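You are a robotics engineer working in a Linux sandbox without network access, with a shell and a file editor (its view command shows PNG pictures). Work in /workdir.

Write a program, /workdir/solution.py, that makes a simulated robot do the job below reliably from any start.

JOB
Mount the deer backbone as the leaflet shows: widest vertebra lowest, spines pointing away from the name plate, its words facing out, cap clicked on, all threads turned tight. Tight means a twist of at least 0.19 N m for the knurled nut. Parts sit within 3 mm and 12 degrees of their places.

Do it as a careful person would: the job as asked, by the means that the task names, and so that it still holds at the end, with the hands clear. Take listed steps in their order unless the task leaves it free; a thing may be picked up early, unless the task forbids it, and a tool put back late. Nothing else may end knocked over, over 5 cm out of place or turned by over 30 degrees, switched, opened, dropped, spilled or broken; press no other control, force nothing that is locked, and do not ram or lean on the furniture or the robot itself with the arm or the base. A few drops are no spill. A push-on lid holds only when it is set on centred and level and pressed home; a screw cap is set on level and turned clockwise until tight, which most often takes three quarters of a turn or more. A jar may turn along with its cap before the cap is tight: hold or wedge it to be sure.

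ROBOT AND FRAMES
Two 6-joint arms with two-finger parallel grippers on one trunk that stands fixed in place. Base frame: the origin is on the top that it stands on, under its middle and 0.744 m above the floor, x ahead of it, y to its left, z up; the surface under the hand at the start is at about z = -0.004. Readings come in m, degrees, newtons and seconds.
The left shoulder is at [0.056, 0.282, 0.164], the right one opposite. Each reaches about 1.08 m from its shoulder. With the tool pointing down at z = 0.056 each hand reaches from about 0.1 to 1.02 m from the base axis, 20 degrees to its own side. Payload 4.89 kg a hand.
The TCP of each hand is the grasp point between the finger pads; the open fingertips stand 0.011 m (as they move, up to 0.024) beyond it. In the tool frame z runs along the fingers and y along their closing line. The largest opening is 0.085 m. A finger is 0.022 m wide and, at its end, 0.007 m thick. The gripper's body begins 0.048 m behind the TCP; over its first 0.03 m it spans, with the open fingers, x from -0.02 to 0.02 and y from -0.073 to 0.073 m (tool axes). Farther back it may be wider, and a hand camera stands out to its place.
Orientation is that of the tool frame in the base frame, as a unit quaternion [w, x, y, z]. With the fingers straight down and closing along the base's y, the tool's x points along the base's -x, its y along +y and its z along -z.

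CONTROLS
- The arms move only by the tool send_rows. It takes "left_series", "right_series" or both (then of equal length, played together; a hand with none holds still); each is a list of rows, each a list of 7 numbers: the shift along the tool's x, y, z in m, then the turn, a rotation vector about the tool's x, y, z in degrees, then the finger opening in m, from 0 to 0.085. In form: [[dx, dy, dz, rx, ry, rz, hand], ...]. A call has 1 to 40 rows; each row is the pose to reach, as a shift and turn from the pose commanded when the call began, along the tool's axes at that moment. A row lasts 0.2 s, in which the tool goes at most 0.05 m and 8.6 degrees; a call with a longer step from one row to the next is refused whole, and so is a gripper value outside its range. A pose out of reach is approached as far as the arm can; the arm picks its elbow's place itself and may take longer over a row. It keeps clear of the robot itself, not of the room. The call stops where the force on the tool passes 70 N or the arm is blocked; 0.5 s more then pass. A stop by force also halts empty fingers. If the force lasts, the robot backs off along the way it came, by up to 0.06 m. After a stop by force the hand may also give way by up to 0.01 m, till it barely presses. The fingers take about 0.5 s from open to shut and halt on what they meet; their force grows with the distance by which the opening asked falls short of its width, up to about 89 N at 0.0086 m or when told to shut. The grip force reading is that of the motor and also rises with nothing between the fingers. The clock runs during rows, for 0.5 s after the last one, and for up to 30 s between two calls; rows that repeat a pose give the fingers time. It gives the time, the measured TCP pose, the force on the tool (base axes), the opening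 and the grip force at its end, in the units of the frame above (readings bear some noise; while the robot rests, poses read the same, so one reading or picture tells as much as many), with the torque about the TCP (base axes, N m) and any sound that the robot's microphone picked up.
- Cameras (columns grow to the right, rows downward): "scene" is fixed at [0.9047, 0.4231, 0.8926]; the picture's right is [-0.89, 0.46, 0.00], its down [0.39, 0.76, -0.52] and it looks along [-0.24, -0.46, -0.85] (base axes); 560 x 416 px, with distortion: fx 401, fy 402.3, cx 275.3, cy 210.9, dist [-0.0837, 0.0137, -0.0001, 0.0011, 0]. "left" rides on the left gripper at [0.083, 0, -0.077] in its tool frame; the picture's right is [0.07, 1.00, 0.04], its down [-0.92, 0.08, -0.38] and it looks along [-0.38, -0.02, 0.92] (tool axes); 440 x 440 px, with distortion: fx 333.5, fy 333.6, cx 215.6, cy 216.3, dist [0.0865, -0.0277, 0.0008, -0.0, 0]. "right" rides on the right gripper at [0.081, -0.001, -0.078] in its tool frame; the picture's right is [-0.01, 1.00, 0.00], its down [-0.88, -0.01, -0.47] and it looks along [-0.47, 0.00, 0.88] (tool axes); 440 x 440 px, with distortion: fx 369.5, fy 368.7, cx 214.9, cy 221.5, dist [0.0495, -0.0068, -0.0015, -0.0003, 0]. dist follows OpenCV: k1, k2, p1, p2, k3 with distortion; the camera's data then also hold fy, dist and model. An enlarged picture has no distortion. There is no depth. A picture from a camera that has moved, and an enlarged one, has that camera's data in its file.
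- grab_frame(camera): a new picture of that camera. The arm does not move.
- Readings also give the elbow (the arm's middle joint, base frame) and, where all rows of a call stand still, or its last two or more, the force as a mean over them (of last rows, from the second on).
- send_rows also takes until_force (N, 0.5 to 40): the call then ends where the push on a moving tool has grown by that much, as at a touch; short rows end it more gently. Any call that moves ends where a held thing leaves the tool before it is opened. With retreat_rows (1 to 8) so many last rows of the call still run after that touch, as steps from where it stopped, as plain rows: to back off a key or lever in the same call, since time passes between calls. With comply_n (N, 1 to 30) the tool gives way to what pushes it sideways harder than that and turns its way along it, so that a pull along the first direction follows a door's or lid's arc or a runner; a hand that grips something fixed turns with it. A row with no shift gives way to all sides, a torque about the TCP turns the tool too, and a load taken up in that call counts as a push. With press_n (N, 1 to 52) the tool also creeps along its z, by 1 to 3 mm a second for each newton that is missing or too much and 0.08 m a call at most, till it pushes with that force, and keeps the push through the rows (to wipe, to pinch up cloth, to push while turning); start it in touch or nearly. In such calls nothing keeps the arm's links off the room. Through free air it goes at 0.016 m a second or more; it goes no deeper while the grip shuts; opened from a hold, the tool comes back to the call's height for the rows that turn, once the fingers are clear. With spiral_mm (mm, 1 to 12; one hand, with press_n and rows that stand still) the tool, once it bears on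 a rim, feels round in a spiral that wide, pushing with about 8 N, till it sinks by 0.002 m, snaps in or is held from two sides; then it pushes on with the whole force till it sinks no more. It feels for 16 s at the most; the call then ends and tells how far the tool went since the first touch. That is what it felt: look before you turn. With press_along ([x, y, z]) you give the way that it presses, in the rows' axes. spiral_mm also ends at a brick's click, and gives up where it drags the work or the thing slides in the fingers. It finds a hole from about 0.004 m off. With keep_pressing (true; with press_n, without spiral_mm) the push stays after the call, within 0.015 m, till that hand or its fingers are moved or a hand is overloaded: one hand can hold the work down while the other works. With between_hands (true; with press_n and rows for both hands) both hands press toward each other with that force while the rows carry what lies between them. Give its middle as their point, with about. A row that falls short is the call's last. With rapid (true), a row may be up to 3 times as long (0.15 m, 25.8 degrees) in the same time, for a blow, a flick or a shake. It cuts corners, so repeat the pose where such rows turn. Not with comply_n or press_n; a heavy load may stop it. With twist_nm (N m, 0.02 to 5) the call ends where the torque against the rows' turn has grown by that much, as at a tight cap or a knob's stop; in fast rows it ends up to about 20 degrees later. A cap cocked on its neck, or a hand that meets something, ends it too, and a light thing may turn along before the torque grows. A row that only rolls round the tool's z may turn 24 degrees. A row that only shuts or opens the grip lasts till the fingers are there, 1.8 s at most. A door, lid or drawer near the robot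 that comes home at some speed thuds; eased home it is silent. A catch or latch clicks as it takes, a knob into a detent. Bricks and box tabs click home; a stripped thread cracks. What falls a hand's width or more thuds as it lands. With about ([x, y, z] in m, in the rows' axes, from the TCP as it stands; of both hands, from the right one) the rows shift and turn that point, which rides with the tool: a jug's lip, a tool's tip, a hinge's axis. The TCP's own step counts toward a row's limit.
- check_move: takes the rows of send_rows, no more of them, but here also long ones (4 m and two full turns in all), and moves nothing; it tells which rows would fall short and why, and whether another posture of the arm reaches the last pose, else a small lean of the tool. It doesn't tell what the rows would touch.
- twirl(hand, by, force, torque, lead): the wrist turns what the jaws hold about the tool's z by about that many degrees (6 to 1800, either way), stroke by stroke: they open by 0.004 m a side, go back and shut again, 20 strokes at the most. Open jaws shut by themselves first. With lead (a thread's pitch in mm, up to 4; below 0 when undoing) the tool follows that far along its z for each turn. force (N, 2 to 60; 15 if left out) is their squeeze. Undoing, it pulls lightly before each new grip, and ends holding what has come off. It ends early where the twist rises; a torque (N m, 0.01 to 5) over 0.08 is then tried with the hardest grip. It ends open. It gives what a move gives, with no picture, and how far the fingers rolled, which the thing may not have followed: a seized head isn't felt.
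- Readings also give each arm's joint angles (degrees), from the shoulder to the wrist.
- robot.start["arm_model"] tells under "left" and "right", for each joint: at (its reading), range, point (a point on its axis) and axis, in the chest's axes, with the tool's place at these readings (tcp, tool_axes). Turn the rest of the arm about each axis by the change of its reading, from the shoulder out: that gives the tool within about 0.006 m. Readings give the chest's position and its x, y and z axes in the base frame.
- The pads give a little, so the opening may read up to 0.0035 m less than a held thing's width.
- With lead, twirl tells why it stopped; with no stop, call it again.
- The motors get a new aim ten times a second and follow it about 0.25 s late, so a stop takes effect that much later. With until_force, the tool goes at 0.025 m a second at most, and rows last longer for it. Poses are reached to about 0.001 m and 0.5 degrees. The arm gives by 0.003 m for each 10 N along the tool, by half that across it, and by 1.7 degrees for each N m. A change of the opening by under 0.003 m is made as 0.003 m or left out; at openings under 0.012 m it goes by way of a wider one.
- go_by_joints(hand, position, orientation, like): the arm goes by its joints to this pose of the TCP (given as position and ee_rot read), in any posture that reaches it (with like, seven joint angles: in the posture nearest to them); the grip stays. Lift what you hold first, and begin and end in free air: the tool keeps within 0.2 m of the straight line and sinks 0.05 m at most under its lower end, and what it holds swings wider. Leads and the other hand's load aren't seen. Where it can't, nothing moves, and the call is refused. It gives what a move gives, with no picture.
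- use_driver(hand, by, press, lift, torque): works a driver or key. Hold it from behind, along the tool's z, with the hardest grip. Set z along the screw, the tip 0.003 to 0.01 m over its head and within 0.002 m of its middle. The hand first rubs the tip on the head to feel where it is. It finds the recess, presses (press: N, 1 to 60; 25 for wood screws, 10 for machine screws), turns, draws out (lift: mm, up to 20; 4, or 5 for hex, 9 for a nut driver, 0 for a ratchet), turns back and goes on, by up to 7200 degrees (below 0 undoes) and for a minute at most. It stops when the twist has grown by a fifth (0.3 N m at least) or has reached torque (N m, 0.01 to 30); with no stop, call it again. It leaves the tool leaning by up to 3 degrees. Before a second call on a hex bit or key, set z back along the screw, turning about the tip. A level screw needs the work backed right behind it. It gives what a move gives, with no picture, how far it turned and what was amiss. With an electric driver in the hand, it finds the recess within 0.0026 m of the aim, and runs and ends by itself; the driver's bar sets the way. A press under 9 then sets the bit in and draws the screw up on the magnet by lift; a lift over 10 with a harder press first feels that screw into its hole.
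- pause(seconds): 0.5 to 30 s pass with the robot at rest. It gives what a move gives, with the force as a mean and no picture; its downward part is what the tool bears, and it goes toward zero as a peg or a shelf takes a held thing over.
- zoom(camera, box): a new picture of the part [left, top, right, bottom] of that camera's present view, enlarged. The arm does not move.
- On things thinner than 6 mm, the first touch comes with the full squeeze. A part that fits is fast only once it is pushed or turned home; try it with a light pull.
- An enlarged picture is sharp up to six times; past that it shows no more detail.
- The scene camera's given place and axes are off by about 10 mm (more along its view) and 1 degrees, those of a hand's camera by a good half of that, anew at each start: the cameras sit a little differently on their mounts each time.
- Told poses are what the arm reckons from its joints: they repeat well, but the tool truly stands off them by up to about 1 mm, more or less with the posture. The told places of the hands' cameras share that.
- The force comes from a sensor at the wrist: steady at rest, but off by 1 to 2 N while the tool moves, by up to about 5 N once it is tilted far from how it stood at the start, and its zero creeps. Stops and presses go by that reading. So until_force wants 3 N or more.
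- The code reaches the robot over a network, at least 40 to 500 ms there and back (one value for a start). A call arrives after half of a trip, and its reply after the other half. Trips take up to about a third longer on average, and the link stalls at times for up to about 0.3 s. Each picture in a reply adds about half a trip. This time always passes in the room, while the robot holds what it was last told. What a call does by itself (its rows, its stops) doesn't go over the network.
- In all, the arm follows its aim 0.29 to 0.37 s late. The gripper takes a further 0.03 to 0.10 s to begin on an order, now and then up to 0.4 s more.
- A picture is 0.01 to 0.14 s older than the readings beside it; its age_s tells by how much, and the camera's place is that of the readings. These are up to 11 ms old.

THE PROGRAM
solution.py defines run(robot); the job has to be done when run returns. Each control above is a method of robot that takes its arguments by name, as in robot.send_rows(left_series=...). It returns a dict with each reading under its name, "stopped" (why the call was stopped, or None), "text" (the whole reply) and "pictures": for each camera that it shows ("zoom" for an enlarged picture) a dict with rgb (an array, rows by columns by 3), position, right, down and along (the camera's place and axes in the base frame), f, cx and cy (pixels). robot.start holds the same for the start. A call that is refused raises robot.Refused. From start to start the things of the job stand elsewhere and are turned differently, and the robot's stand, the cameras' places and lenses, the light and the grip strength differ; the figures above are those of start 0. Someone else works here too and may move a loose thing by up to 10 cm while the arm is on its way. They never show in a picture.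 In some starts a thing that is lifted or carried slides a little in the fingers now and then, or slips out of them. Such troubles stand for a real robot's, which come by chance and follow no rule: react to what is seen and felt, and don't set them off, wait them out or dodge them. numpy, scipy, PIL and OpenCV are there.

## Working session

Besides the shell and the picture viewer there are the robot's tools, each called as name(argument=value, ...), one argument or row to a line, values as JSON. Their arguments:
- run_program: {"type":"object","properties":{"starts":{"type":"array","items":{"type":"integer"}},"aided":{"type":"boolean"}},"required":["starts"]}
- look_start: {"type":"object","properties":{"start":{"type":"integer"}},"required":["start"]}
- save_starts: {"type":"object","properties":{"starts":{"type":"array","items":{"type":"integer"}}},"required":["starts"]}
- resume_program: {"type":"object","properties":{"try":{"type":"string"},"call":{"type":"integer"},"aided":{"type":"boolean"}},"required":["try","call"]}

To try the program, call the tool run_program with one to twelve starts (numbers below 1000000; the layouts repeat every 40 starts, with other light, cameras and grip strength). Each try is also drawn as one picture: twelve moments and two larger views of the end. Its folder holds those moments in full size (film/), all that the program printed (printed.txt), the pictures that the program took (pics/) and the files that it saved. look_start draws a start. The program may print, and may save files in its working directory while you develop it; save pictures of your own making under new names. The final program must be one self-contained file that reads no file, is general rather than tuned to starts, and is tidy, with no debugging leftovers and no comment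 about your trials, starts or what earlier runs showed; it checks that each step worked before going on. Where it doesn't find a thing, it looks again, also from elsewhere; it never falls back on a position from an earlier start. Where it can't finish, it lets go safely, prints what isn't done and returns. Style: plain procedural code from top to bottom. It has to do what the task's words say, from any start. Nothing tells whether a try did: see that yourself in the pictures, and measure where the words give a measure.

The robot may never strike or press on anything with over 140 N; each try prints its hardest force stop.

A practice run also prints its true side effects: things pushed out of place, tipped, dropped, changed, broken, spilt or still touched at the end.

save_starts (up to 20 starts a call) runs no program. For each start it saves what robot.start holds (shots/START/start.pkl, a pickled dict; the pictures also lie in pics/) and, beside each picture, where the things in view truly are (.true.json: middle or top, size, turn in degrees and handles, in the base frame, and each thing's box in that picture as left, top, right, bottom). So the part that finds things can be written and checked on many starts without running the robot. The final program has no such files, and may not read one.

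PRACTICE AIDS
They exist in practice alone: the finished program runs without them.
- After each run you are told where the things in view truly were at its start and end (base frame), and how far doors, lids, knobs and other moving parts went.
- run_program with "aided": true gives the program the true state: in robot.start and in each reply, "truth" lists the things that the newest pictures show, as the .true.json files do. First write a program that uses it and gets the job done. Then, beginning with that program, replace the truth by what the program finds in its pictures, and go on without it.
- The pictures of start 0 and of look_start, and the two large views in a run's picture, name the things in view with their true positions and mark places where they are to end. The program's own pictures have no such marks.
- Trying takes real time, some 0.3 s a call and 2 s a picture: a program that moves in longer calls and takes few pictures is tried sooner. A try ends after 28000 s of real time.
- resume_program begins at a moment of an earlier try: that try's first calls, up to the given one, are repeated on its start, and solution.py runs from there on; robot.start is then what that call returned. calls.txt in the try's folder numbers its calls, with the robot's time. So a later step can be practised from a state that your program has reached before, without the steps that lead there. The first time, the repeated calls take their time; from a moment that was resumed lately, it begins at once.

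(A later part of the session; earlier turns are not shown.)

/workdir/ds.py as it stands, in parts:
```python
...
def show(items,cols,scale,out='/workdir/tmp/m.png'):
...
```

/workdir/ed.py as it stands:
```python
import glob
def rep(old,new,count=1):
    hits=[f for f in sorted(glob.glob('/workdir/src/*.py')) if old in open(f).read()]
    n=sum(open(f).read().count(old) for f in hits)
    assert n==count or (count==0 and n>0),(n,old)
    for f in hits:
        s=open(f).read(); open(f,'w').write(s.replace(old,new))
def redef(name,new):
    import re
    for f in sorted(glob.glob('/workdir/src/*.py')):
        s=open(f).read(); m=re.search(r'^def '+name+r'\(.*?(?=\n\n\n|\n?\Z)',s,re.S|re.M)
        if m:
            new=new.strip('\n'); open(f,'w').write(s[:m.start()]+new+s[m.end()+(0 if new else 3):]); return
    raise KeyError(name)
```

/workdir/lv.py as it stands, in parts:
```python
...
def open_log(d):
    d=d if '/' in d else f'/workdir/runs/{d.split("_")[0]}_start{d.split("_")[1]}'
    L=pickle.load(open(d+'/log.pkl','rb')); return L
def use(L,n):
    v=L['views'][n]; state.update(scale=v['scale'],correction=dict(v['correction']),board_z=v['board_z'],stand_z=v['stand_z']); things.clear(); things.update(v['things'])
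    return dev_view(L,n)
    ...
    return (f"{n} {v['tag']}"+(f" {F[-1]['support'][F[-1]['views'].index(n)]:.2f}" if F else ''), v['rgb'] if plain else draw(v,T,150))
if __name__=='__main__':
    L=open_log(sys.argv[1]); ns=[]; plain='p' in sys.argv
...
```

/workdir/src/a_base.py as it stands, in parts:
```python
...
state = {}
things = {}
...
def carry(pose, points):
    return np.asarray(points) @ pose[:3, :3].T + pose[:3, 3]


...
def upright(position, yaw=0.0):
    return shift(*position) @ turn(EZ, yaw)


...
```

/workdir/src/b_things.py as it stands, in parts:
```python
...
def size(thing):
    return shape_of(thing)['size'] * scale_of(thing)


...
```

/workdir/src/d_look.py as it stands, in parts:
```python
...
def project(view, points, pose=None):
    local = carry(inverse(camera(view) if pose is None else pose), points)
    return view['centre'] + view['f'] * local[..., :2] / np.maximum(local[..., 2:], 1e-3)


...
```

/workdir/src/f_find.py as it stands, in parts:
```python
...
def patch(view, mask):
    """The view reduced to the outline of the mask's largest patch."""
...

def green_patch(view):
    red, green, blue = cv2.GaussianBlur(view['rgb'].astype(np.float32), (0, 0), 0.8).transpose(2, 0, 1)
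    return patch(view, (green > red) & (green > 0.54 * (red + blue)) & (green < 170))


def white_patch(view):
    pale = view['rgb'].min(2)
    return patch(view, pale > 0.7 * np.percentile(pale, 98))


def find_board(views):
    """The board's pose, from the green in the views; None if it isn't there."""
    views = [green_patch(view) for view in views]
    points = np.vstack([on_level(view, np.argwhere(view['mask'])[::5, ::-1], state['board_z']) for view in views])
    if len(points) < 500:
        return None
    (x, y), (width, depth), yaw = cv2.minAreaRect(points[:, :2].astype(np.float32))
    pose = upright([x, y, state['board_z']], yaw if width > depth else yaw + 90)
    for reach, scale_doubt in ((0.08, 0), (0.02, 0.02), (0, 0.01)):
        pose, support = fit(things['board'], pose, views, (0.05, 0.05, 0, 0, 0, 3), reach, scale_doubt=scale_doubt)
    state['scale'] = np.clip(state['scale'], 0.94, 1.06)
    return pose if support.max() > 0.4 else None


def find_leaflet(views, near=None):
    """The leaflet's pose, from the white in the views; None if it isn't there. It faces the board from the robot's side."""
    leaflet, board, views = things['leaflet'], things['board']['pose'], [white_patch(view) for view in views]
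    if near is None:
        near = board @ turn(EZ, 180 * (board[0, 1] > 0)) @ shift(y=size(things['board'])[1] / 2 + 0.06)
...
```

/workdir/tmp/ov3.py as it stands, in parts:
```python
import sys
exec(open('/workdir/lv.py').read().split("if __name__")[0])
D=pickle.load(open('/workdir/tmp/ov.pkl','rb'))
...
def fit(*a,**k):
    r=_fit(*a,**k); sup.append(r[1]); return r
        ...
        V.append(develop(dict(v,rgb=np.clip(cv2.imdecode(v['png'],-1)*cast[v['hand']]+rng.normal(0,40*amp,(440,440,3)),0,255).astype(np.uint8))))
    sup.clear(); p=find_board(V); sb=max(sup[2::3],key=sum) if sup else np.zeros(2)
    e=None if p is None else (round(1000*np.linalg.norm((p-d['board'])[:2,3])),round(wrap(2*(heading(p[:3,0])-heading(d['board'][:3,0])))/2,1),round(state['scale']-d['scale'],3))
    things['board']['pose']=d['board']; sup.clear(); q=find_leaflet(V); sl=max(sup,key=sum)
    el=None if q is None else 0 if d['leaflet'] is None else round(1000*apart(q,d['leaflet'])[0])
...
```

```bash
cd /workdir && sed -i 's/scale=1.0,board_z=0.005)/scale=1.0,board_z=0.005,stand_z={})/' tmp/ov3.py; export OMP_NUM_THREADS=1; (python3 tmp/ov3.py 0 0 > tmp/a.txt & python3 tmp/ov3.py 0.07 0 > tmp/b.txt; wait); cat tmp/a.txt tmp/b.txt
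```

```text
016_start4 board (24, np.float64(-0.2), np.float64(-0.022)) [0.78 0.35] leaflet 10 [0.91 0.88]
017_start48 board None [0.26 0.36] leaflet 12 [0.86 0.93]
017_start50 board (25, np.float64(-0.0), np.float64(-0.007)) [0.64 0.63] leaflet 0 [0.65 0.7 ]
018_start50 board (25, np.float64(-0.1), np.float64(-0.007)) [0.64 0.63] leaflet 18 [0.64 0.7 ]
018_start9 board (23, np.float64(-0.4), np.float64(-0.018)) [0.65 0.74] leaflet 3 [0.72 0.39]
020_start50 board (26, np.float64(-0.1), np.float64(-0.008)) [0.63 0.63] leaflet 19 [0.65 0.7 ]
020_start91 board (21, np.float64(-0.2), np.float64(-0.008)) [0.76 0.65] leaflet 13 [0.93 0.76]
021_start4 board (24, np.float64(-0.3), np.float64(-0.02)) [0.78 0.35] leaflet 10 [0.91 0.88]
022_start4 board (24, np.float64(-0.3), np.float64(-0.02)) [0.78 0.35] leaflet 10 [0.91 0.88]
022_start9 board (28, np.float64(-0.2), np.float64(-0.018)) [0.65 0.74] leaflet 3 [0.72 0.39]
027_start123 board None [0.3  0.21] leaflet 0 [0.74 0.81]
[[  0.21   0.3    0.36   0.63   0.     0.  ]
 [  0.35   0.59   0.4    0.69   3.85   0.  ]
 [  0.66   0.76   0.64   0.82   9.     8.  ]
 [  0.8    0.87   0.88   0.95  26.3   17.15]
 [  0.89   0.91   0.9    0.97 999.    19.  ]]
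016_start7 board (23, np.float64(-0.0), np.float64(0.009)) [0.58 0.72] leaflet 15 [0.81 0.61]
017_start45 board (47, np.float64(-0.1), np.float64(-0.009)) [0.41 0.33] leaflet 6 [0.82 0.61]
017_start48 board None [0.29 0.35] leaflet 12 [0.86 0.93]
018_start50 board (26, np.float64(-0.1), np.float64(-0.005)) [0.65 0.71] leaflet 18 [0.64 0.71]
019_start55 board None [0.23 0.31] leaflet 5 [0.83 0.4 ]
020_start50 board (5, np.float64(-0.2), np.float64(0.002)) [0.55 0.36] leaflet 19 [0.65 0.7 ]
020_start91 board (29, np.float64(-0.2), np.float64(-0.008)) [0.74 0.28] leaflet 14 [0.93 0.8 ]
021_start4 board (22, np.float64(-0.2), np.float64(-0.023)) [0.72 0.35] leaflet 11 [0.9  0.88]
022_start9 board (26, np.float64(-0.3), np.float64(-0.019)) [0.61 0.7 ] leaflet 4 [0.72 0.43]
026_start48 board None [0.3  0.25] leaflet 12 [0.86 0.93]
027_start123 board None [0.   0.02] leaflet 0 [0.75 0.82]
[[  0.     0.02   0.35   0.63   2.     0.  ]
 [  0.28   0.35   0.4    0.69   4.     0.  ]
 [  0.66   0.74   0.64   0.82  10.     8.  ]
 [  0.79   0.86   0.88   0.95 999.    17.15]
 [  0.89   0.89   0.9    0.98 999.    19.  ]]
```

```bash
cd /workdir && PYTHONPATH=. python3 - <<'EOF'
from ed import *
redef('green_patch','''def green_patch(view):
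    """The board's patch. Cameras have colour casts, so its green is taken from the greenest tenth of the view."""
    logs = np.log(cv2.GaussianBlur(view['rgb'].astype(np.float32), (0, 0), 0.8) + 4)
    hues = logs[..., 1:2] - logs[..., ::2]
    greenness = cv2.blur(hues, (9, 9)).min(2) * view['open']
    excess = hues - np.median(hues[greenness >= np.percentile(greenness, 90)], 0)
    return patch(view, (excess[..., 0] > -0.22) & (excess.mean(2) > -0.11) & (view['rgb'][..., 1] < 170))
''')
redef('find_board','''def find_board(views):
    """The board's pose: where it covers the most green and the least else in the views. None if it isn't there."""
    board, views, guesses = things['board'], [green_patch(view) for view in views], []
    grid = np.dstack(np.meshgrid(*[np.arange(-0.8, 0.8, 0.01)] * 2, 0))
    for yaw in range(0, 180, 3):
        places = carry(upright([0.5, 0, state['board_z']], yaw), grid)
        votes = [cv2.remap(np.float32(2 * view['mask'] - 1) * view['open'], np.float32(project(view, places)), None, cv2.INTER_NEAREST)
                 for view in views]
        cover = cv2.blur(np.mean(votes, 0), (size(board)[:2] / 0.01).astype(int), borderType=cv2.BORDER_CONSTANT)
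        guesses.append((cover.max(), upright(places.reshape(-1, 3)[cover.argmax()], yaw)))
    cover, pose = max(guesses, key=lambda guess: guess[0])
    if cover < 0.4:
        return None
    for reach, scale_doubt in ((0.04, 0), (0.02, 0.02), (0, 0.01)):
        pose, support = fit(board, pose, views, (0.05, 0.05, 0, 0, 0, 3), reach, scale_doubt=scale_doubt)
    state['scale'] = np.clip(state['scale'], 0.94, 1.06)
    return pose if support.max() > 0.4 else None
''')
EOF
sed -i 's/    if cover < 0.4:/    COV.append(cover)\n    if cover < 0.4:/' src/f_find.py; sed -i 's/^rng=/COV=[]; rng=/; $ a print(np.percentile(COV,[0,5,50,100]))' tmp/ov3.py
export OMP_NUM_THREADS=1; (python3 tmp/ov3.py 0 0 > tmp/a.txt & python3 tmp/ov3.py 0.07 0 > tmp/b.txt; wait); cat tmp/a.txt tmp/b.txt
```

```text
017_start50 board (27, np.float64(-0.0), np.float64(-0.007)) [0.63 0.69] leaflet 0 [0.64 0.7 ]
018_start50 board (27, np.float64(-0.1), np.float64(-0.006)) [0.63 0.69] leaflet 18 [0.64 0.7 ]
018_start9 board (25, np.float64(-0.4), np.float64(-0.019)) [0.61 0.71] leaflet 3 [0.72 0.39]
020_start50 board (27, np.float64(-0.1), np.float64(-0.008)) [0.61 0.69] leaflet 19 [0.65 0.7 ]
022_start9 board (30, np.float64(-0.2), np.float64(-0.02)) [0.61 0.71] leaflet 3 [0.72 0.39]
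023_start20 board None [0.29 0.35] leaflet 10 [0.79 0.84]
[[  0.29   0.35   0.36   0.63   1.     0.  ]
 [  0.39   0.61   0.4    0.69   3.7    0.  ]
 [  0.66   0.73   0.64   0.82   8.5    8.  ]
 [  0.77   0.85   0.88   0.95  27.    17.15]
 [  0.83   0.88   0.9    0.97 999.    19.  ]]
[0.48 0.54 0.65 0.86]
017_start50 board (27, np.float64(-0.0), np.float64(-0.007)) [0.6  0.67] leaflet 0 [0.64 0.7 ]
018_start50 board (27, np.float64(-0.1), np.float64(-0.007)) [0.61 0.67] leaflet 18 [0.64 0.71]
018_start9 board (25, np.float64(-0.4), np.float64(-0.019)) [0.59 0.7 ] leaflet 3 [0.72 0.4 ]
020_start50 board (26, np.float64(-0.1), np.float64(-0.008)) [0.61 0.69] leaflet 19 [0.65 0.7 ]
022_start9 board (30, np.float64(-0.3), np.float64(-0.02)) [0.58 0.71] leaflet 4 [0.72 0.43]
[[ 0.37  0.59  0.35  0.63  1.    0.  ]
 [ 0.49  0.6   0.4   0.69  2.85  0.  ]
 [ 0.67  0.75  0.64  0.82  8.5   7.5 ]
 [ 0.77  0.85  0.88  0.95 26.15 17.15]
 [ 0.88  0.9   0.9   0.98 30.   19.  ]]
[0.47 0.54 0.65 0.86]
```

```bash
cd /workdir && cat > tmp/gp.py <<'EOF'
import sys
exec(open('/workdir/lv.py').read().split("if __name__")[0])
def old(view):
    red, green, blue = cv2.GaussianBlur(view['rgb'].astype(np.float32), (0, 0), 0.8).transpose(2, 0, 1)
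    return patch(view, (green > red) & (green > 0.54 * (red + blue)) & (green < 170))
P=[]
for a in sys.argv[1:]:
    r,ns=a.split(':'); L=open_log(r)
    ns=[int(n) for n in ns.split(',')] if ns else [f['views'][0] for f in L['fits'] if f['thing']['kind']=='board' and len(f['views'])==1][:2]
    for n in ns:
        v=use(L,n); im=v['rgb'].copy()
        for fn,c in ((old,(255,255,0)),(green_patch,(255,0,0))):
            m=fn(v)['mask']; im[m^ndimage.binary_erosion(m,iterations=1)]=c
        P.append((f'{r} {n}',im))
show(P,4,0.8)
EOF
OMP_NUM_THREADS=1 python3 tmp/gp.py 023_20:0,1 020_50:0,1 023_20: 026_29: 027_132: 026_48:
```

```text
(no output)
```

View /workdir/tmp/m.png

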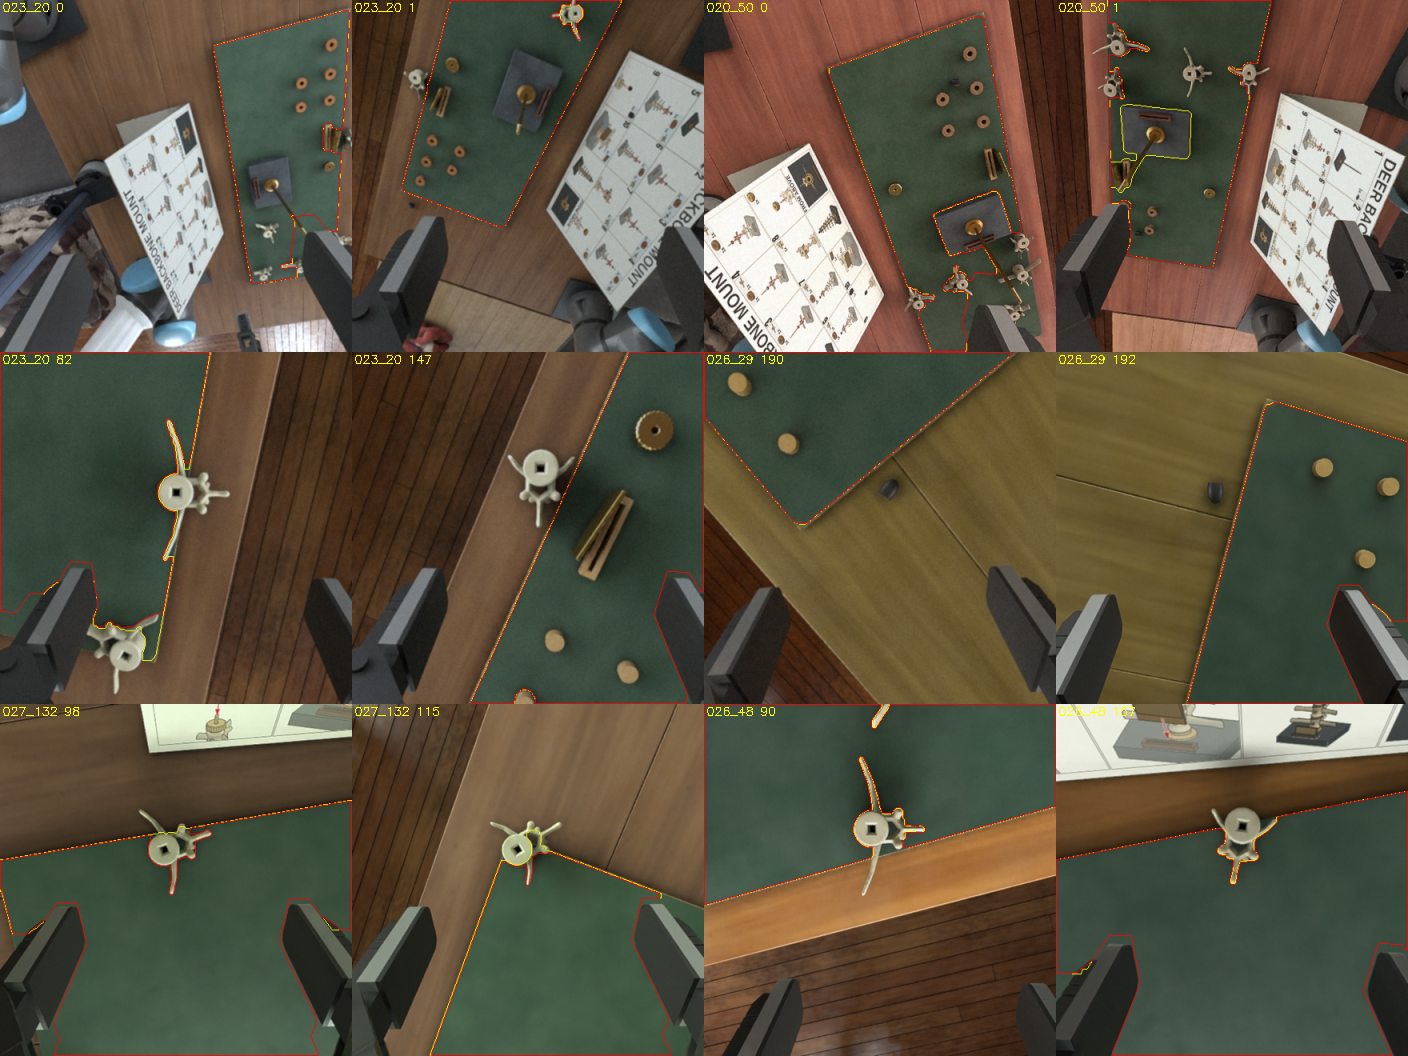

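```bash
cd /workdir && sed -i 's/((0.04, 0), (0.02, 0.02), (0, 0.01))/((0.08, 0), (0.02, 0.02), (0, 0.01))/; s/if cover < 0.4:/if cover < 0.3:/' src/f_find.py
export OMP_NUM_THREADS=1; (python3 tmp/ov3.py 0 0 > tmp/a.txt & python3 tmp/ov3.py 0.1 1 > tmp/b.txt; wait); cat tmp/a.txt tmp/b.txt;  cat src/e_fit.py
```

```text
017_start45 board (25, np.float64(-0.2), np.float64(0.05)) [0.41 0.33] leaflet 6 [0.83 0.61]
017_start48 board None [0.26 0.36] leaflet 12 [0.86 0.93]
017_start50 board (27, np.float64(-0.0), np.float64(-0.007)) [0.63 0.69] leaflet 0 [0.64 0.7 ]
017_start54 board (9, np.float64(0.0), np.float64(-0.013)) [0.31 0.63] leaflet 7 [0.79 0.91]
018_start50 board (27, np.float64(-0.1), np.float64(-0.006)) [0.63 0.69] leaflet 18 [0.64 0.7 ]
018_start9 board (25, np.float64(-0.4), np.float64(-0.019)) [0.61 0.71] leaflet 3 [0.72 0.39]
019_start48 board None [0.29 0.32] leaflet 12 [0.86 0.93]
020_start50 board (27, np.float64(-0.1), np.float64(-0.008)) [0.61 0.69] leaflet 19 [0.65 0.7 ]
022_start9 board (30, np.float64(-0.2), np.float64(-0.02)) [0.61 0.71] leaflet 3 [0.72 0.39]
023_start20 board None [0.29 0.35] leaflet 10 [0.79 0.84]
026_start48 board None [0.29 0.32] leaflet 12 [0.86 0.94]
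[[  0.26   0.32   0.36   0.63   1.     0.  ]
 [  0.29   0.36   0.4    0.69   4.     0.  ]
 [  0.65   0.73   0.64   0.82  10.     8.  ]
 [  0.77   0.83   0.88   0.95 999.    17.15]
 [  0.83   0.9    0.9    0.97 999.    19.  ]]
[0.48 0.54 0.65 0.86]
017_start48 board None [0.25 0.35] leaflet 13 [0.86 0.87]
017_start50 board (27, np.float64(-0.0), np.float64(-0.007)) [0.6  0.65] leaflet 0 [0.65 0.7 ]
018_start50 board (26, np.float64(-0.1), np.float64(-0.008)) [0.61 0.66] leaflet 18 [0.64 0.7 ]
018_start9 board (25, np.float64(-0.4), np.float64(-0.02)) [0.59 0.72] leaflet 3 [0.72 0.39]
019_start48 board None [0.28 0.34] leaflet 12 [0.85 0.93]
020_start50 board (26, np.float64(-0.1), np.float64(-0.008)) [0.58 0.64] leaflet 19 [0.65 0.69]
020_start84 board (22, np.float64(0.0), np.float64(0.01)) [0.29 0.77] leaflet 6 [0.43 0.8 ]
022_start9 board (30, np.float64(-0.2), np.float64(-0.02)) [0.59 0.66] leaflet 5 [0.61 0.41]
026_start48 board None [0.26 0.36] leaflet 13 [0.86 0.93]
[[  0.25   0.34   0.36   0.61   1.     0.  ]
 [  0.28   0.55   0.41   0.68   3.85   0.  ]
 [  0.64   0.74   0.64   0.82   9.5    8.  ]
 [  0.78   0.84   0.88   0.95 175.35  17.15]
 [  0.86   0.89   0.9    0.97 999.    19.  ]]
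[0.46 0.54 0.65 0.86]
# ---------------------------------------------------------------- fitting shapes to pictures

CAMERA_DOUBT = np.r_[np.full(3, 7 * MM), np.full(3, np.radians(0.8))]
VIEW_DOUBT = {True: 0.3 * MM, False: 6 * MM}  # how far views may disagree, by whether their camera is calibrated


def hidden_by(thing, points, eye):
    """Which points the thing's solids hide from the eye, all in the thing's frame."""
    form, scale = shape_of(thing), scale_of(thing)
    normals, offsets = form['planes'][:, :3].astype(np.float32), form['planes'][:, 3] * scale + 0.1 * MM
    here = points.astype(np.float32) @ normals.T + offsets.astype(np.float32)
    change = (normals @ eye + offsets).astype(np.float32) - here
    crossing = -here / np.where(change == 0, 1e-9, change)
    enters = np.maximum.reduceat(np.where(change < 0, crossing, 0), form['firsts'], axis=1)
    leaves = np.minimum.reduceat(np.where(change >= 0, crossing, 1), form['firsts'], axis=1)
    return (np.maximum(enters, 0) < leaves).any(1)


def outline(thing, pose, view, count=260, others=()):
    """Points on the edges that the thing would show in this view, with their pixels and the edges' normals there."""
    form, scale = shape_of(thing), scale_of(thing)
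    eye = carry(inverse(pose), camera(view)[:3, 3])
    facing = (form['planes'] @ np.r_[eye / scale, 1] > 0)[form['sides']]
    edges = [form['edges'][(facing[:, 0] != facing[:, 1]) | (facing[:, 0] & form['creases'])]]
    lifts = [np.zeros((len(edges[0]), 3))]
    for loop, normal, depth in form['marks']:
        if unit(eye - loop[0, 0] * scale) @ normal > (0.6 if depth else 0.2):
            edges.append(loop)
            lifts.append(np.tile(normal * depth, (len(loop), 1)))
    first_mark, edges, lifts = len(edges[0]), np.concatenate(edges) * scale, np.concatenate(lifts)
    along = edges[:, 1] - edges[:, 0]
    ends = np.r_[0, np.cumsum(np.linalg.norm(unit(edges[:, 1] - eye) - unit(edges[:, 0] - eye), axis=1))]
    rows, columns = view['open'].shape
    step = min(ends[-1] / count, 4 * rows / count / view['f'])
    share, index = np.modf(np.interp(np.arange(step / 2, ends[-1], step), ends, np.arange(len(ends))))
    index = index.astype(int)
    local = edges[index, 0] + share[:, None] * along[index]
    points = carry(pose, local)
    pixels = project(view, points)
    shown = ((pixels > 2) & (pixels < [columns - 3, rows - 3])).all(1)
    shown[shown] = view['open'][tuple(pixels[shown, ::-1].astype(int).T)]
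    in_view = shown.mean()
    shown[shown] = (index[shown] < first_mark) | ~view['glare'][tuple(pixels[shown, ::-1].astype(int).T)]
    shown[shown] = ~hidden_by(thing, (local + lifts[index])[shown], eye)
    unhidden = max(1, shown.sum())
    for other, place in others:
        back = inverse(place)
        shown[shown] = ~hidden_by(other, carry(back, points[shown]), carry(back @ pose, eye))
    tangents = unit(project(view, carry(pose, local + 1e-4 * unit(along[index]))[shown]) - pixels[shown])
    return {'points': points[shown], 'pixels': pixels[shown], 'normals': tangents[:, ::-1] * [1, -1],
            'marks': index[shown] >= first_mark, 'in_view': in_view * shown.sum() / unhidden}


def pixels_per_metre(view, point):
    return view['f'] / max(carry(inverse(camera(view)), point)[2], 0.03)


def gradients(image, blur):
    image = cv2.GaussianBlur(image.astype(np.float32), (0, 0), blur)
    return cv2.Sobel(image, -1, 1, 0, scale=1 / 8), cv2.Sobel(image, -1, 0, 1, scale=1 / 8)


def edge_maps(view, shrink):
    """For each of twelve directions, how clearly the shrunk picture shows an edge across it."""
    cache = view['cache']
    if shrink not in cache:
        dx, dy = gradients(cv2.resize(view['tones'], None, fx=1 / shrink, fy=1 / shrink, interpolation=cv2.INTER_AREA), 0.7)
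        xx, xy, yy = (dx * dx).sum(2), (dx * dy).sum(2), (dy * dy).sum(2)
        floor = 1.2 * np.sqrt(np.percentile(xx + yy, 35))
        across = [np.sqrt(np.maximum(xx * np.cos(a) ** 2 + xy * np.sin(2 * a) + yy * np.sin(a) ** 2, 0))
                  for a in np.arange(12, dtype=np.float32) * np.float32(np.pi / 12)]
        clear = [np.maximum(across[k] - 1.5 * across[k - 6] - floor, 0) for k in range(12)]
        heed = cv2.resize(view['heed'], xx.shape[::-1], interpolation=cv2.INTER_AREA) if 'heed' in view else 1
        cache[shrink] = np.array([cv2.GaussianBlur(heed * edge / (edge + 4 + floor), (0, 0), 0.7) for edge in clear])
    return cache[shrink]


def best_shift(view, edge, reach, grain):
    """The shift in pixels, by up to reach metres, that lays these edges best on the picture, and how well."""
    if len(edge['points']) < 12:
        return np.zeros(2), 0.0
    density = pixels_per_metre(view, edge['points'].mean(0))
    shrink = int(np.clip(round(grain * density), 1, 8))
    span = int(np.clip(reach * density / shrink, 2, 90))
    cache = view['cache']
    if (shrink, span) not in cache:
        padded = np.pad(edge_maps(view, shrink), ((0, 0), (span, span + 1), (span, span + 1)), constant_values=0.05)
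        cache[shrink, span] = sliding_window_view(padded, (2 * span + 1, 2 * span + 1), (1, 2))
    columns, rows = ((edge['pixels'] + 0.5) / shrink).astype(int).T
    directions = np.round(np.arctan2(edge['normals'][:, 1], edge['normals'][:, 0]) * 12 / np.pi).astype(int) % 12
    scores = cache[shrink, span][directions, rows, columns].mean(0)
    row, column = np.unravel_index(scores.argmax(), scores.shape)
    return shrink * (np.array([column, row]) - span), scores.max()


def edge_offsets(view, pixels, normals, spread):
    """How far along each normal the picture shows the likeliest edge, and how clear that edge is (0 to 1)."""
    cache = view['cache']
    if 'slopes' not in cache:
        cache['slopes'] = gradients(view['tones'], 1.1)
        cache['noise'] = np.percentile(np.linalg.norm(cache['slopes'][0], axis=2), 40)
    steps = np.arange(-int(2.5 * spread) - 2, int(2.5 * spread) + 3)
    tangents = normals[:, ::-1] * [1, -1]
    spots = pixels[:, None] + steps[:, None] * normals[:, None]
    dx, dy = (sum(cv2.remap(slope, (spots + side * tangents[:, None]).astype(np.float32), None, cv2.INTER_LINEAR)
                  for side in (-2, 0, 2)) / 3 for slope in cache['slopes'])
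    across, along = (np.linalg.norm(dx * way[:, None, :1] + dy * way[:, None, 1:], axis=2) for way in (normals, tangents))
    strength = np.maximum(across - 1.5 * along - 1.3 * cache['noise'], 0)[:, 1:-1]
    before, here, after = across[:, :-2], across[:, 1:-1], across[:, 2:]
    clear = np.where((here > before) & (here >= after), strength / (strength + 0.5 + cache['noise']), 0)
    places = steps[1:-1] + np.clip(0.5 * (before - after) / np.minimum(before - 2 * here + after, -1e-6), -0.5, 0.5)
    best = np.arange(len(pixels)), (clear * np.exp(-0.5 * (places / spread) ** 2)).argmax(1)
    return places[best], clear[best]


def backing(edge, weights):
    """How well an outline is seen, from 0 to 1. The worst of its sides, directions and marks counts for half."""
    offsets = edge['pixels'] - edge['pixels'].mean(0)
    main = np.linalg.eigh(edge['normals'].T @ edge['normals'])[1]
    groups = [*(offsets @ main > 0).T, np.abs(edge['normals'] @ main[:, 0]) > 0.7, edge['marks']]
    return (weights.mean() + min(weights[side].mean() for group in groups for side in (group, ~group) if side.sum() > 4)) / 2


def fit(thing, guess, views, doubt, reach=0.0, others=(), calibrate=(), scale_doubt=0.0):
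    """Lay the thing's shape on the views. Gives its pose and, for each view, the share of its edges that are seen.

    doubt is how far the guess may be off: along x, y and z in m, then about x, y and z in degrees. With reach, each
    view is first searched that far round the guess. The cameras named in calibrate and the kit's scale are corrected too.
    """
    grain, views = shape_of(thing)['grain'], [vivid(view) if thing['kind'] == 'cap' else view for view in views]
    doubts = np.r_[doubt[:3], np.radians(doubt[3:]), scale_doubt,
                   np.concatenate([CAMERA_DOUBT * (hand in calibrate) for hand in HANDS]),
                   np.repeat([VIEW_DOUBT[view['hand'] in [*state['stand_z'], *calibrate]] for view in views], 2) * (len(views) > 1)]
    pose, moved = guess.copy(), np.zeros(len(doubts))
    for spread in ([None] if reach else []) + [2.2 * grain, 1.6 * grain, 1.1 * grain, 0.8 * grain, 0.6 * grain, 0.5 * grain, 0.5 * grain]:
        pivot = carry(pose, middle(thing))
        matrices, misses, support = [np.eye(len(doubts))], [-moved], []
        for number, view in enumerate(views):
            edge = outline(thing, pose, view, others=others)
            if len(edge['points']) < 12:
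                support.append(0.0)
                continue
            lens, normals = camera(view), edge['normals']
            first = next(k for k, earlier in enumerate(views) if np.allclose(earlier['told'], view['told'], atol=3e-4))
            own = slice(19 + 2 * first, 21 + 2 * first)
            local = carry(inverse(lens), edge['points'])
            density = view['f'] / local[:, 2]
            if spread is None:
                offsets, weights = normals @ best_shift(view, edge, reach, grain)[0], np.ones(len(normals))
            else:
                pixels = edge['pixels'] + density[:, None] * (moved * doubts)[own]
                width = np.clip(spread * np.median(density), 1.2, 16)
                offsets, clear = edge_offsets(view, pixels, normals, width)
                weights = clear * np.exp(-0.5 * (offsets / width) ** 2)
                support.append(backing(edge, weights))
            pull = np.c_[normals, -(normals * local[:, :2]).sum(1) / local[:, 2]]
            world = pull @ lens[:3, :3].T
            matrix = np.zeros((len(normals), len(doubts)))
            matrix[:, :7] = np.c_[world, np.cross(edge['points'] - pivot, world),
                                  (world * (edge['points'] - pose[:3, 3])).sum(1)]
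            column = 7 + 6 * HANDS.index(view['hand'])
            matrix[:, column:column + 6] = -np.c_[pull, np.cross(local, pull)]
            matrix[:, own] = normals
            trust = np.sqrt(weights) / np.maximum(grain, 1.5 / density)
            matrices.append(matrix * doubts * trust[:, None])
            misses.append(offsets / density * trust)
        matrix, miss = np.vstack(matrices), np.concatenate(misses)
        change = np.linalg.solve(matrix.T @ matrix, matrix.T @ miss)
        moved += change
        change *= doubts
        pose = shift(*(pivot + change[:3])) @ turn(change[3:6], np.degrees(1)) @ shift(*-pivot) @ pose
        state['scale'] *= 1 + change[6]
        for hand, part in zip(HANDS, (change[7:13], change[13:19])):
            state['correction'][hand] = state['correction'][hand] @ shift(*part[:3]) @ turn(part[3:], np.degrees(1))
    return pose, np.array(support)
```

```bash
cd /workdir && grep -n "grain" src/b_things.py; sed -i 's/sb=max(sup\[2::3\],key=sum)/sb=sup[-1]/; s/e\[0\]>20/e[0]>32 or abs(e[2])>0.03/; s/q=find_leaflet(V); sl=max(sup,key=sum)/q=d["leaflet"] if d["leaflet"] is not None else np.eye(4); sl=np.zeros(2)/' tmp/ov3.py; export OMP_NUM_THREADS=1
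for v in "((0, 0.03), (0, 0.02), (0, 0.01))" "((0.015, 0.03), (0, 0.02), (0, 0.01))" "((0, 0.03), (0.02, 0.02), (0, 0.01))"; do echo "$v"; sed -i "s/for reach, scale_doubt in (.*):/for reach, scale_doubt in $v:/" src/f_find.py
(python3 tmp/ov3.py 0 0 > tmp/a.txt & python3 tmp/ov3.py 0.1 1 > tmp/b.txt; wait); cat tmp/a.txt tmp/b.txt; done
```

```text
127:    builder, grain, spacing = KINDS[kind]
144:            'creases': (bend < 0.8) & (kind != 'bone'), 'size': high - low, 'middle': (low + high) / 2, 'grain': grain,
((0, 0.03), (0, 0.02), (0, 0.01))
020_start84 board (14, np.float64(0.3), np.float64(0.015)) [0.74 0.11] leaflet 0 [0. 0.]
027_start123 board (11, np.float64(0.6), np.float64(-0.077)) [0.83 0.88] leaflet 0 [0. 0.]
[[ 0.11  0.6   0.    0.    1.    0.  ]
 [ 0.35  0.61  0.    0.    4.    0.  ]
 [ 0.64  0.74  0.    0.    9.    0.  ]
 [ 0.76  0.85  0.    0.   27.    0.  ]
 [ 0.88  0.9   0.    0.   30.    0.  ]]
[0.48 0.54 0.65 0.86]
020_start84 board (14, np.float64(0.3), np.float64(0.014)) [0.73 0.11] leaflet 0 [0. 0.]
027_start123 board (11, np.float64(0.6), np.float64(-0.077)) [0.83 0.85] leaflet 0 [0. 0.]
[[ 0.11  0.58  0.    0.    1.    0.  ]
 [ 0.34  0.6   0.    0.    3.85  0.  ]
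 [ 0.62  0.73  0.    0.    9.    0.  ]
 [ 0.78  0.82  0.    0.   26.    0.  ]
 [ 0.86  0.89  0.    0.   30.    0.  ]]
[0.46 0.54 0.65 0.86]
((0.015, 0.03), (0, 0.02), (0, 0.01))
020_start84 board (14, np.float64(0.3), np.float64(0.015)) [0.74 0.11] leaflet 0 [0. 0.]
027_start123 board (11, np.float64(0.6), np.float64(-0.077)) [0.83 0.88] leaflet 0 [0. 0.]
[[ 0.11  0.6   0.    0.    1.    0.  ]
 [ 0.38  0.61  0.    0.    3.7   0.  ]
 [ 0.66  0.74  0.    0.    8.5   0.  ]
 [ 0.77  0.85  0.    0.   27.    0.  ]
 [ 0.88  0.9   0.    0.   30.    0.  ]]
[0.48 0.54 0.65 0.86]
020_start84 board (14, np.float64(0.3), np.float64(0.014)) [0.73 0.11] leaflet 0 [0. 0.]
027_start123 board (11, np.float64(0.6), np.float64(-0.077)) [0.83 0.85] leaflet 0 [0. 0.]
[[ 0.11  0.58  0.    0.    1.    0.  ]
 [ 0.48  0.6   0.    0.    2.7   0.  ]
 [ 0.65  0.73  0.    0.    8.5   0.  ]
 [ 0.78  0.84  0.    0.   26.    0.  ]
 [ 0.86  0.89  0.    0.   30.    0.  ]]
[0.46 0.54 0.65 0.86]
((0, 0.03), (0.02, 0.02), (0, 0.01))
027_start123 board (11, np.float64(0.6), np.float64(-0.077)) [0.83 0.88] leaflet 0 [0. 0.]
[[ 0.3   0.6   0.    0.    1.    0.  ]
 [ 0.38  0.61  0.    0.    3.7   0.  ]
 [ 0.66  0.74  0.    0.    8.5   0.  ]
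 [ 0.77  0.85  0.    0.   27.    0.  ]
 [ 0.88  0.9   0.    0.   30.    0.  ]]
[0.48 0.54 0.65 0.86]
027_start123 board (11, np.float64(0.6), np.float64(-0.077)) [0.83 0.85] leaflet 0 [0. 0.]
[[ 0.29  0.58  0.    0.    1.    0.  ]
 [ 0.48  0.6   0.    0.    2.7   0.  ]
 [ 0.65  0.74  0.    0.    8.5   0.  ]
 [ 0.78  0.84  0.    0.   26.    0.  ]
 [ 0.86  0.89  0.    0.   30.    0.  ]]
[0.46 0.54 0.65 0.86]
```

```bash
cd /workdir && sed -i '/COV.append/d' src/f_find.py; awk '/try_mounting name plate/{f=1} f' runs/027_start120/log.txt | grep -v "= measure_hold\|= recognise" | head -90 | cut -c1-215; grep -n "TROUBLE" runs/027_start120/log.txt | head -8 | cut -c1-200
```

```text
  917.2 c529 try_mounting name plate
  917.2 c529   make_plan name plate
  917.2 c529     = make_plan {cost=0.0744 hand=left grasp={pose=<0.0 -5.1 34.5 y-90.0 l155.0> width=0.0584 gap=0.0714 cost=0.0000 final=True} spin=0} cpu 0.0
  917.2 c529   look_closely left name plate -163.6967
  920.7 c530     . l 11  <583.0 90.0 176.0 y-179.0 l172.1> g85.0/85.3 G 0.0 F [-0.1, 0.0, -0.8] Q 0.02   
  920.7 c531     fit name plate [180] <618.4 79.4 7.3 y-73.7 l0.0> -> <617.5 80.1 5.6 y-73.5 l0.5> [0.76]
  920.7 c531     fit name plate [180] <617.6 80.1 5.6 y-73.5 l0.0> -> <617.9 80.1 5.4 y-73.6 l0.0> [0.75]
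  920.7 c531     recognise [plate] view180 [221.7142, 218.8977]
  920.7 c531     = look_closely view180 cpu 0.7
  920.7 c531   make_plan name plate
  920.7 c531     = make_plan {cost=0.0745 hand=left grasp={pose=<0.0 -5.1 34.5 y-90.0 l155.0> width=0.0584 gap=0.0714 cost=0.0000 final=True} spin=0} cpu 0.0
  920.7 c531   pick_up left name plate {pose=<0.0 -5.1 34.5 y-90.0 l155.0> width=0.0584 gap=0.0714 cost=0.0000 final=True} view180
  923.3 c532     . l 5  <612.5 78.1 100.2 y-163.7 l155.2> g71.4/71.3 G 0.0 F [0.4, 1.0, -0.5] Q -0.02   
  923.3 c533     fit name plate [180, 181] <617.9 80.1 5.4 y-73.6 l0.0> -> <617.1 79.8 4.6 y-73.6 l2.5> [0.77 0.74]
  923.3 c533     fit name plate [180, 181] <617.8 80.0 4.6 y-73.6 l0.0> -> <617.8 80.0 4.7 y-73.6 l0.0> [0.72 0.68]
  925.0 c534     . l 4  <613.0 78.6 74.0 y-163.7 l155.2> g71.4/71.3 G 0.1 F [-0.2, 0.1, -0.7] Q 0.02   
  927.4 c535     . l 8 {'until_force': 4} <612.8 78.8 44.2 y-163.1 l155.2> g71.4/71.3 G 0.1 F [-0.5, 0.5, -0.6] Q -0.01   
  928.9 c536     . l 4 {'until_force': 4} <613.0 78.4 39.1 y-163.9 l154.8> g71.4/71.3 G 0.1 F [0.4, 0.7, -0.9] Q -0.01   
  928.9 c536     measure_hold left name plate <10.1 0.0 33.3 y-90.3 l154.8>
  928.9 c537       fit name plate [182] <10.1 0.0 33.3 y-90.3 l154.8> -> <9.0 0.1 33.6 y-91.2 l155.8> [0.66]
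  928.9 c537       fit name plate [182] <9.0 0.1 33.6 y-91.2 l155.8> -> <9.0 0.1 33.6 y-91.4 l155.8> [0.66]
  930.1 c538     . l 1  <612.9 78.4 39.4 y-163.9 l154.8> g53.4/58.9 G 16.9 F [0.9, 0.3, -0.1] Q 0.0   
  931.6 c539     . l 4  <612.9 78.4 98.5 y-163.2 l155.2> g53.4/58.9 G 17.3 F [-0.3, 0.3, -1.3] Q -0.01   
  931.6 c539     = pick_up <9.2 -0.1 33.5 y-90.3 l154.8> cpu 0.6
  931.6 c539   insert left name plate {pose=<0.0 -5.1 34.5 y-90.0 l155.0> width=0.0584 gap=0.0714 cost=0.0000 final=True} <9.2 -0.1 33.5 y-90.3 l154.8> 0
  931.6 c539     line_up left name plate <9.2 -0.1 33.5 y-90.3 l154.8> 0
  936.7 c540       . l 19  <481.2 -7.3 91.2 y104.3 l154.6> g53.4/58.9 G 17.4 F [-0.2, 0.1, -0.7] Q 0.01   
  936.7 c540       measure_hold left name plate <9.2 -0.1 33.5 y-90.3 l154.8>
  936.7 c541         fit name plate [183] <9.2 -0.1 33.5 y-90.3 l154.8> -> <9.6 -0.1 33.3 y-90.1 l154.5> [0.72]
  936.7 c541         fit name plate [183] <9.6 -0.1 33.3 y-90.1 l154.5> -> <9.6 -0.1 33.3 y-90.0 l154.5> [0.72]
  936.7 c541       measure_stand left [0.484, -0.0178, 0.0356] 0.0500 [[name plate <482.6 -12.8 57.0 y-165.8 l0.4>]]
  936.7 c543         fit stand [184, 185] <494.7 -58.7 6.1 y-165.4 l0.0> -> <495.2 -59.6 5.9 y-165.2 l0.0> [0.3  0.36]
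  936.7 c543         TROUBLE the stand is not where it was
  936.7 c543       TROUBLE the stand is not where it was
  936.7 c543     TROUBLE the stand is not where it was
  936.7 c543   set_aside left name plate {pose=<0.0 -5.1 34.5 y-90.0 l155.0> width=0.0584 gap=0.0714 cost=0.0000 final=True}
  939.3 c544     . l 4  <570.2 -55.4 90.5 y89.9 l155.0> g53.4/58.9 G 17.8 F [-1.6, 2.4, -1.3] Q -0.13   
  940.4 c545     . l 14 {'until_force': 4} <570.3 -55.8 90.3 y90.0 l155.0> g53.4/58.9 G 17.3 F [1.2, 2.4, -2.7] Q -0.11  stopped in row 2 (left hand): the force on the tool changed by as much 
  941.5 c546     . l 1  <569.9 -56.7 90.7 y90.2 l155.2> g71.4/71.9 G 0.1 F [0.5, 0.3, -1.4] Q -0.05   
  942.8 c547     . l 3  <569.9 -56.5 150.6 y90.2 l155.2> g71.4/71.9 G 0.0 F [0.2, 0.8, -1.3] Q -0.04   
  942.8 c547     = set_aside None cpu 0.4
  942.8 c547   TROUBLE the stand is not where it was
  942.8 c547 try_mounting name plate
  942.8 c547   search stand
  945.3 c548     . l 8  <497.0 -106.3 386.5 y79.5 l158.2> g85.0/85.3 G 0.1 F [-0.7, 1.1, 0.7] Q -0.01   
  945.3 c549     scan view186 [0.4947, -0.0587, 0.0061] [stand]
  945.3 c550       recognise [stand] view187 [221.673, 219.4838]
  945.3 c550       = scan None cpu 1.8
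  945.3 c550     = search [view186] cpu 2.0
  945.3 c550   search name plate
  949.5 c551     . l 6  <581.2 29.6 274.7 y90.1 l173.8> g85.0/85.3 G 0.1 F [0.0, 0.7, -0.7] Q -0.01   
  949.5 c552     scan view188 [0.5704, -0.0605, 0.0061] [name plate]
  949.5 c553       recognise [bone disc nut cap ..] view189 [221.9235, 160.7622]
  949.5 c554       recognise [bone disc nut cap ..] view190 [222.5604, 218.1708]
  949.5 c555       recognise [bone disc nut cap ..] view191 [222.7621, 219.4439]
  949.5 c556       recognise [bone disc nut cap ..] view192 [223.1913, 221.5643]
  949.5 c557       recognise [bone disc nut cap ..] view193 [223.3976, 219.9953]
  949.5 c558       recognise [bone disc nut cap ..] view194 [322.6039, 220.1431]
  949.5 c558       = scan None cpu 24.3
  977.1 c559     . l 7  <556.0 -107.1 385.9 y59.8 l158.1> g85.0/85.3 G 0.0 F [0.1, 0.7, -0.1] Q 0.01   
  977.1 c560     scan view195 [0.5704, -0.0605, 0.0061] [name plate]
  977.1 c561       recognise [bone disc nut cap ..] view196 [226.9495, 103.3734]
  977.1 c562       recognise [bone disc nut cap ..] view197 [226.01, 213.17]
  977.1 c563       recognise [bone disc nut cap ..] view198 [224.7216, 215.9757]
  977.1 c564       recognise [bone disc nut cap ..] view199 [223.3959, 214.3878]
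  977.1 c564       = scan None cpu 19.1
  999.2 c565     . l 8  <485.9 157.5 385.2 y100.1 l158.0> g85.0/85.3 G 0.1 F [-0.9, 0.3, -0.3] Q 0.0   
  999.2 c566     scan view200 [0.4673, 0.2017, 0.0061] [name plate]
  999.2 c567       recognise [bone disc nut cap ..] view201 [221.9468, 218.925]
  999.2 c568       recognise [bone disc nut cap ..] view202 [222.3936, 219.9152]
  999.2 c569       recognise [bone disc nut cap ..] view203 [220.1248, 214.6783]
  999.2 c570       recognise [bone disc nut cap ..] view204 [219.6857, 219.3161]
  999.2 c571       recognise [bone disc nut cap ..] view205 [222.8904, 214.6186]
  999.2 c572       recognise [bone disc nut cap ..] view206 [221.4425, 177.1752]
  999.2 c572       = scan None cpu 19.8
 1022.3 c573     . l 8  <516.8 -117.1 385.4 y59.9 l157.8> g85.0/85.3 G 0.0 F [-0.3, 0.7, -0.5] Q -0.01   
 1022.3 c574     scan view207 [0.5314, -0.0709, 0.0061] [name plate]
 1022.3 c575       recognise [bone disc nut cap ..] view208 [221.8208, 190.6925]
 1022.3 c576       recognise [bone disc nut cap ..] view209 [222.8179, 29.6526]
 1022.3 c577       recognise [bone disc nut cap ..] view210 [222.2039, 214.3467]
 1022.3 c578       recognise [bone disc nut cap ..] view211 [222.6788, 213.9702]
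 1022.3 c579       recognise [bone disc nut cap ..] view212 [222.4751, 35.2889]
 1022.3 c579       = scan None cpu 19.6
 1045.0 c580     . l 8  <580.4 -195.2 359.1 y100.1 l171.8> g85.0/85.3 G 0.1 F [0.6, 0.2, 0.3] Q -0.01   
 1045.0 c581     scan view213 [0.5955, -0.3434, 0.0061] [name plate]
 1045.0 c582       recognise [bone disc nut cap ..] view214 [221.1271, 220.9656]
 1045.0 c583       recognise [bone disc nut cap ..] view215 [219.6347, 219.4635]
 1045.0 c584       recognise [bone disc nut cap ..] view216 [219.2334, 220.4367]
 1045.0 c585       recognise [bone disc nut cap ..] view217 [219.1652, 220.9071]
 1045.0 c586       recognise [bone disc nut cap ..] view218 [226.2557, 219.8131]
1131:  936.7 c543         TROUBLE the stand is not where it was
1132:  936.7 c543       TROUBLE the stand is not where it was
1133:  936.7 c543     TROUBLE the stand is not where it was
1140:  942.8 c547   TROUBLE the stand is not where it was
1473: 1398.8 c725     TROUBLE not found: name plate
1474: 1398.8 c725   TROUBLE not found: name plate
1804: 1872.6 c903     TROUBLE not found: name plate
1805: 1872.6 c903   TROUBLE not found: name plate
```

```bash
cd /workdir && OMP_NUM_THREADS=1 python3 lv.py 027_120 184-189 p; grep -n "fit stand" runs/027_start120/log.txt | tail -8 | cut -c1-200
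```

```text
838:  661.6 c380         fit stand [153] <495.0 -57.9 5.8 y-165.3 l0.0> -> <495.1 -58.0 5.8 y-165.2 l0.0> [0.73]
908:  708.1 c413         fit stand [161, 162] <495.1 -58.0 6.1 y-165.2 l0.0> -> <494.1 -58.3 6.0 y-165.4 l0.0> [0.61 0.63]
909:  708.1 c413         fit stand [161] <494.1 -58.3 6.0 y-165.4 l0.0> -> <494.1 -58.0 5.9 y-165.3 l0.0> [0.76]
935:  726.3 c425       fit stand [165, 166] <494.1 -58.0 6.1 y-165.3 l0.0> -> <494.2 -58.5 6.1 y-165.3 l0.0> [0.34 0.52]
936:  726.3 c425       fit stand [165] <494.2 -58.5 6.1 y-165.3 l0.0> -> <494.5 -58.4 6.1 y-165.3 l0.0> [0.51]
1070:  898.5 c516       fit stand [176, 177] <494.9 -58.8 6.1 y-165.3 l0.0> -> <494.1 -59.0 6.4 y-165.4 l0.0> [0.   0.62]
1071:  898.5 c516       fit stand [176] <494.1 -59.0 6.4 y-165.4 l0.0> -> <494.1 -59.0 6.4 y-165.4 l0.0> [0.]
1130:  936.7 c543         fit stand [184, 185] <494.7 -58.7 6.1 y-165.4 l0.0> -> <495.2 -59.6 5.9 y-165.2 l0.0> [0.3  0.36]
```

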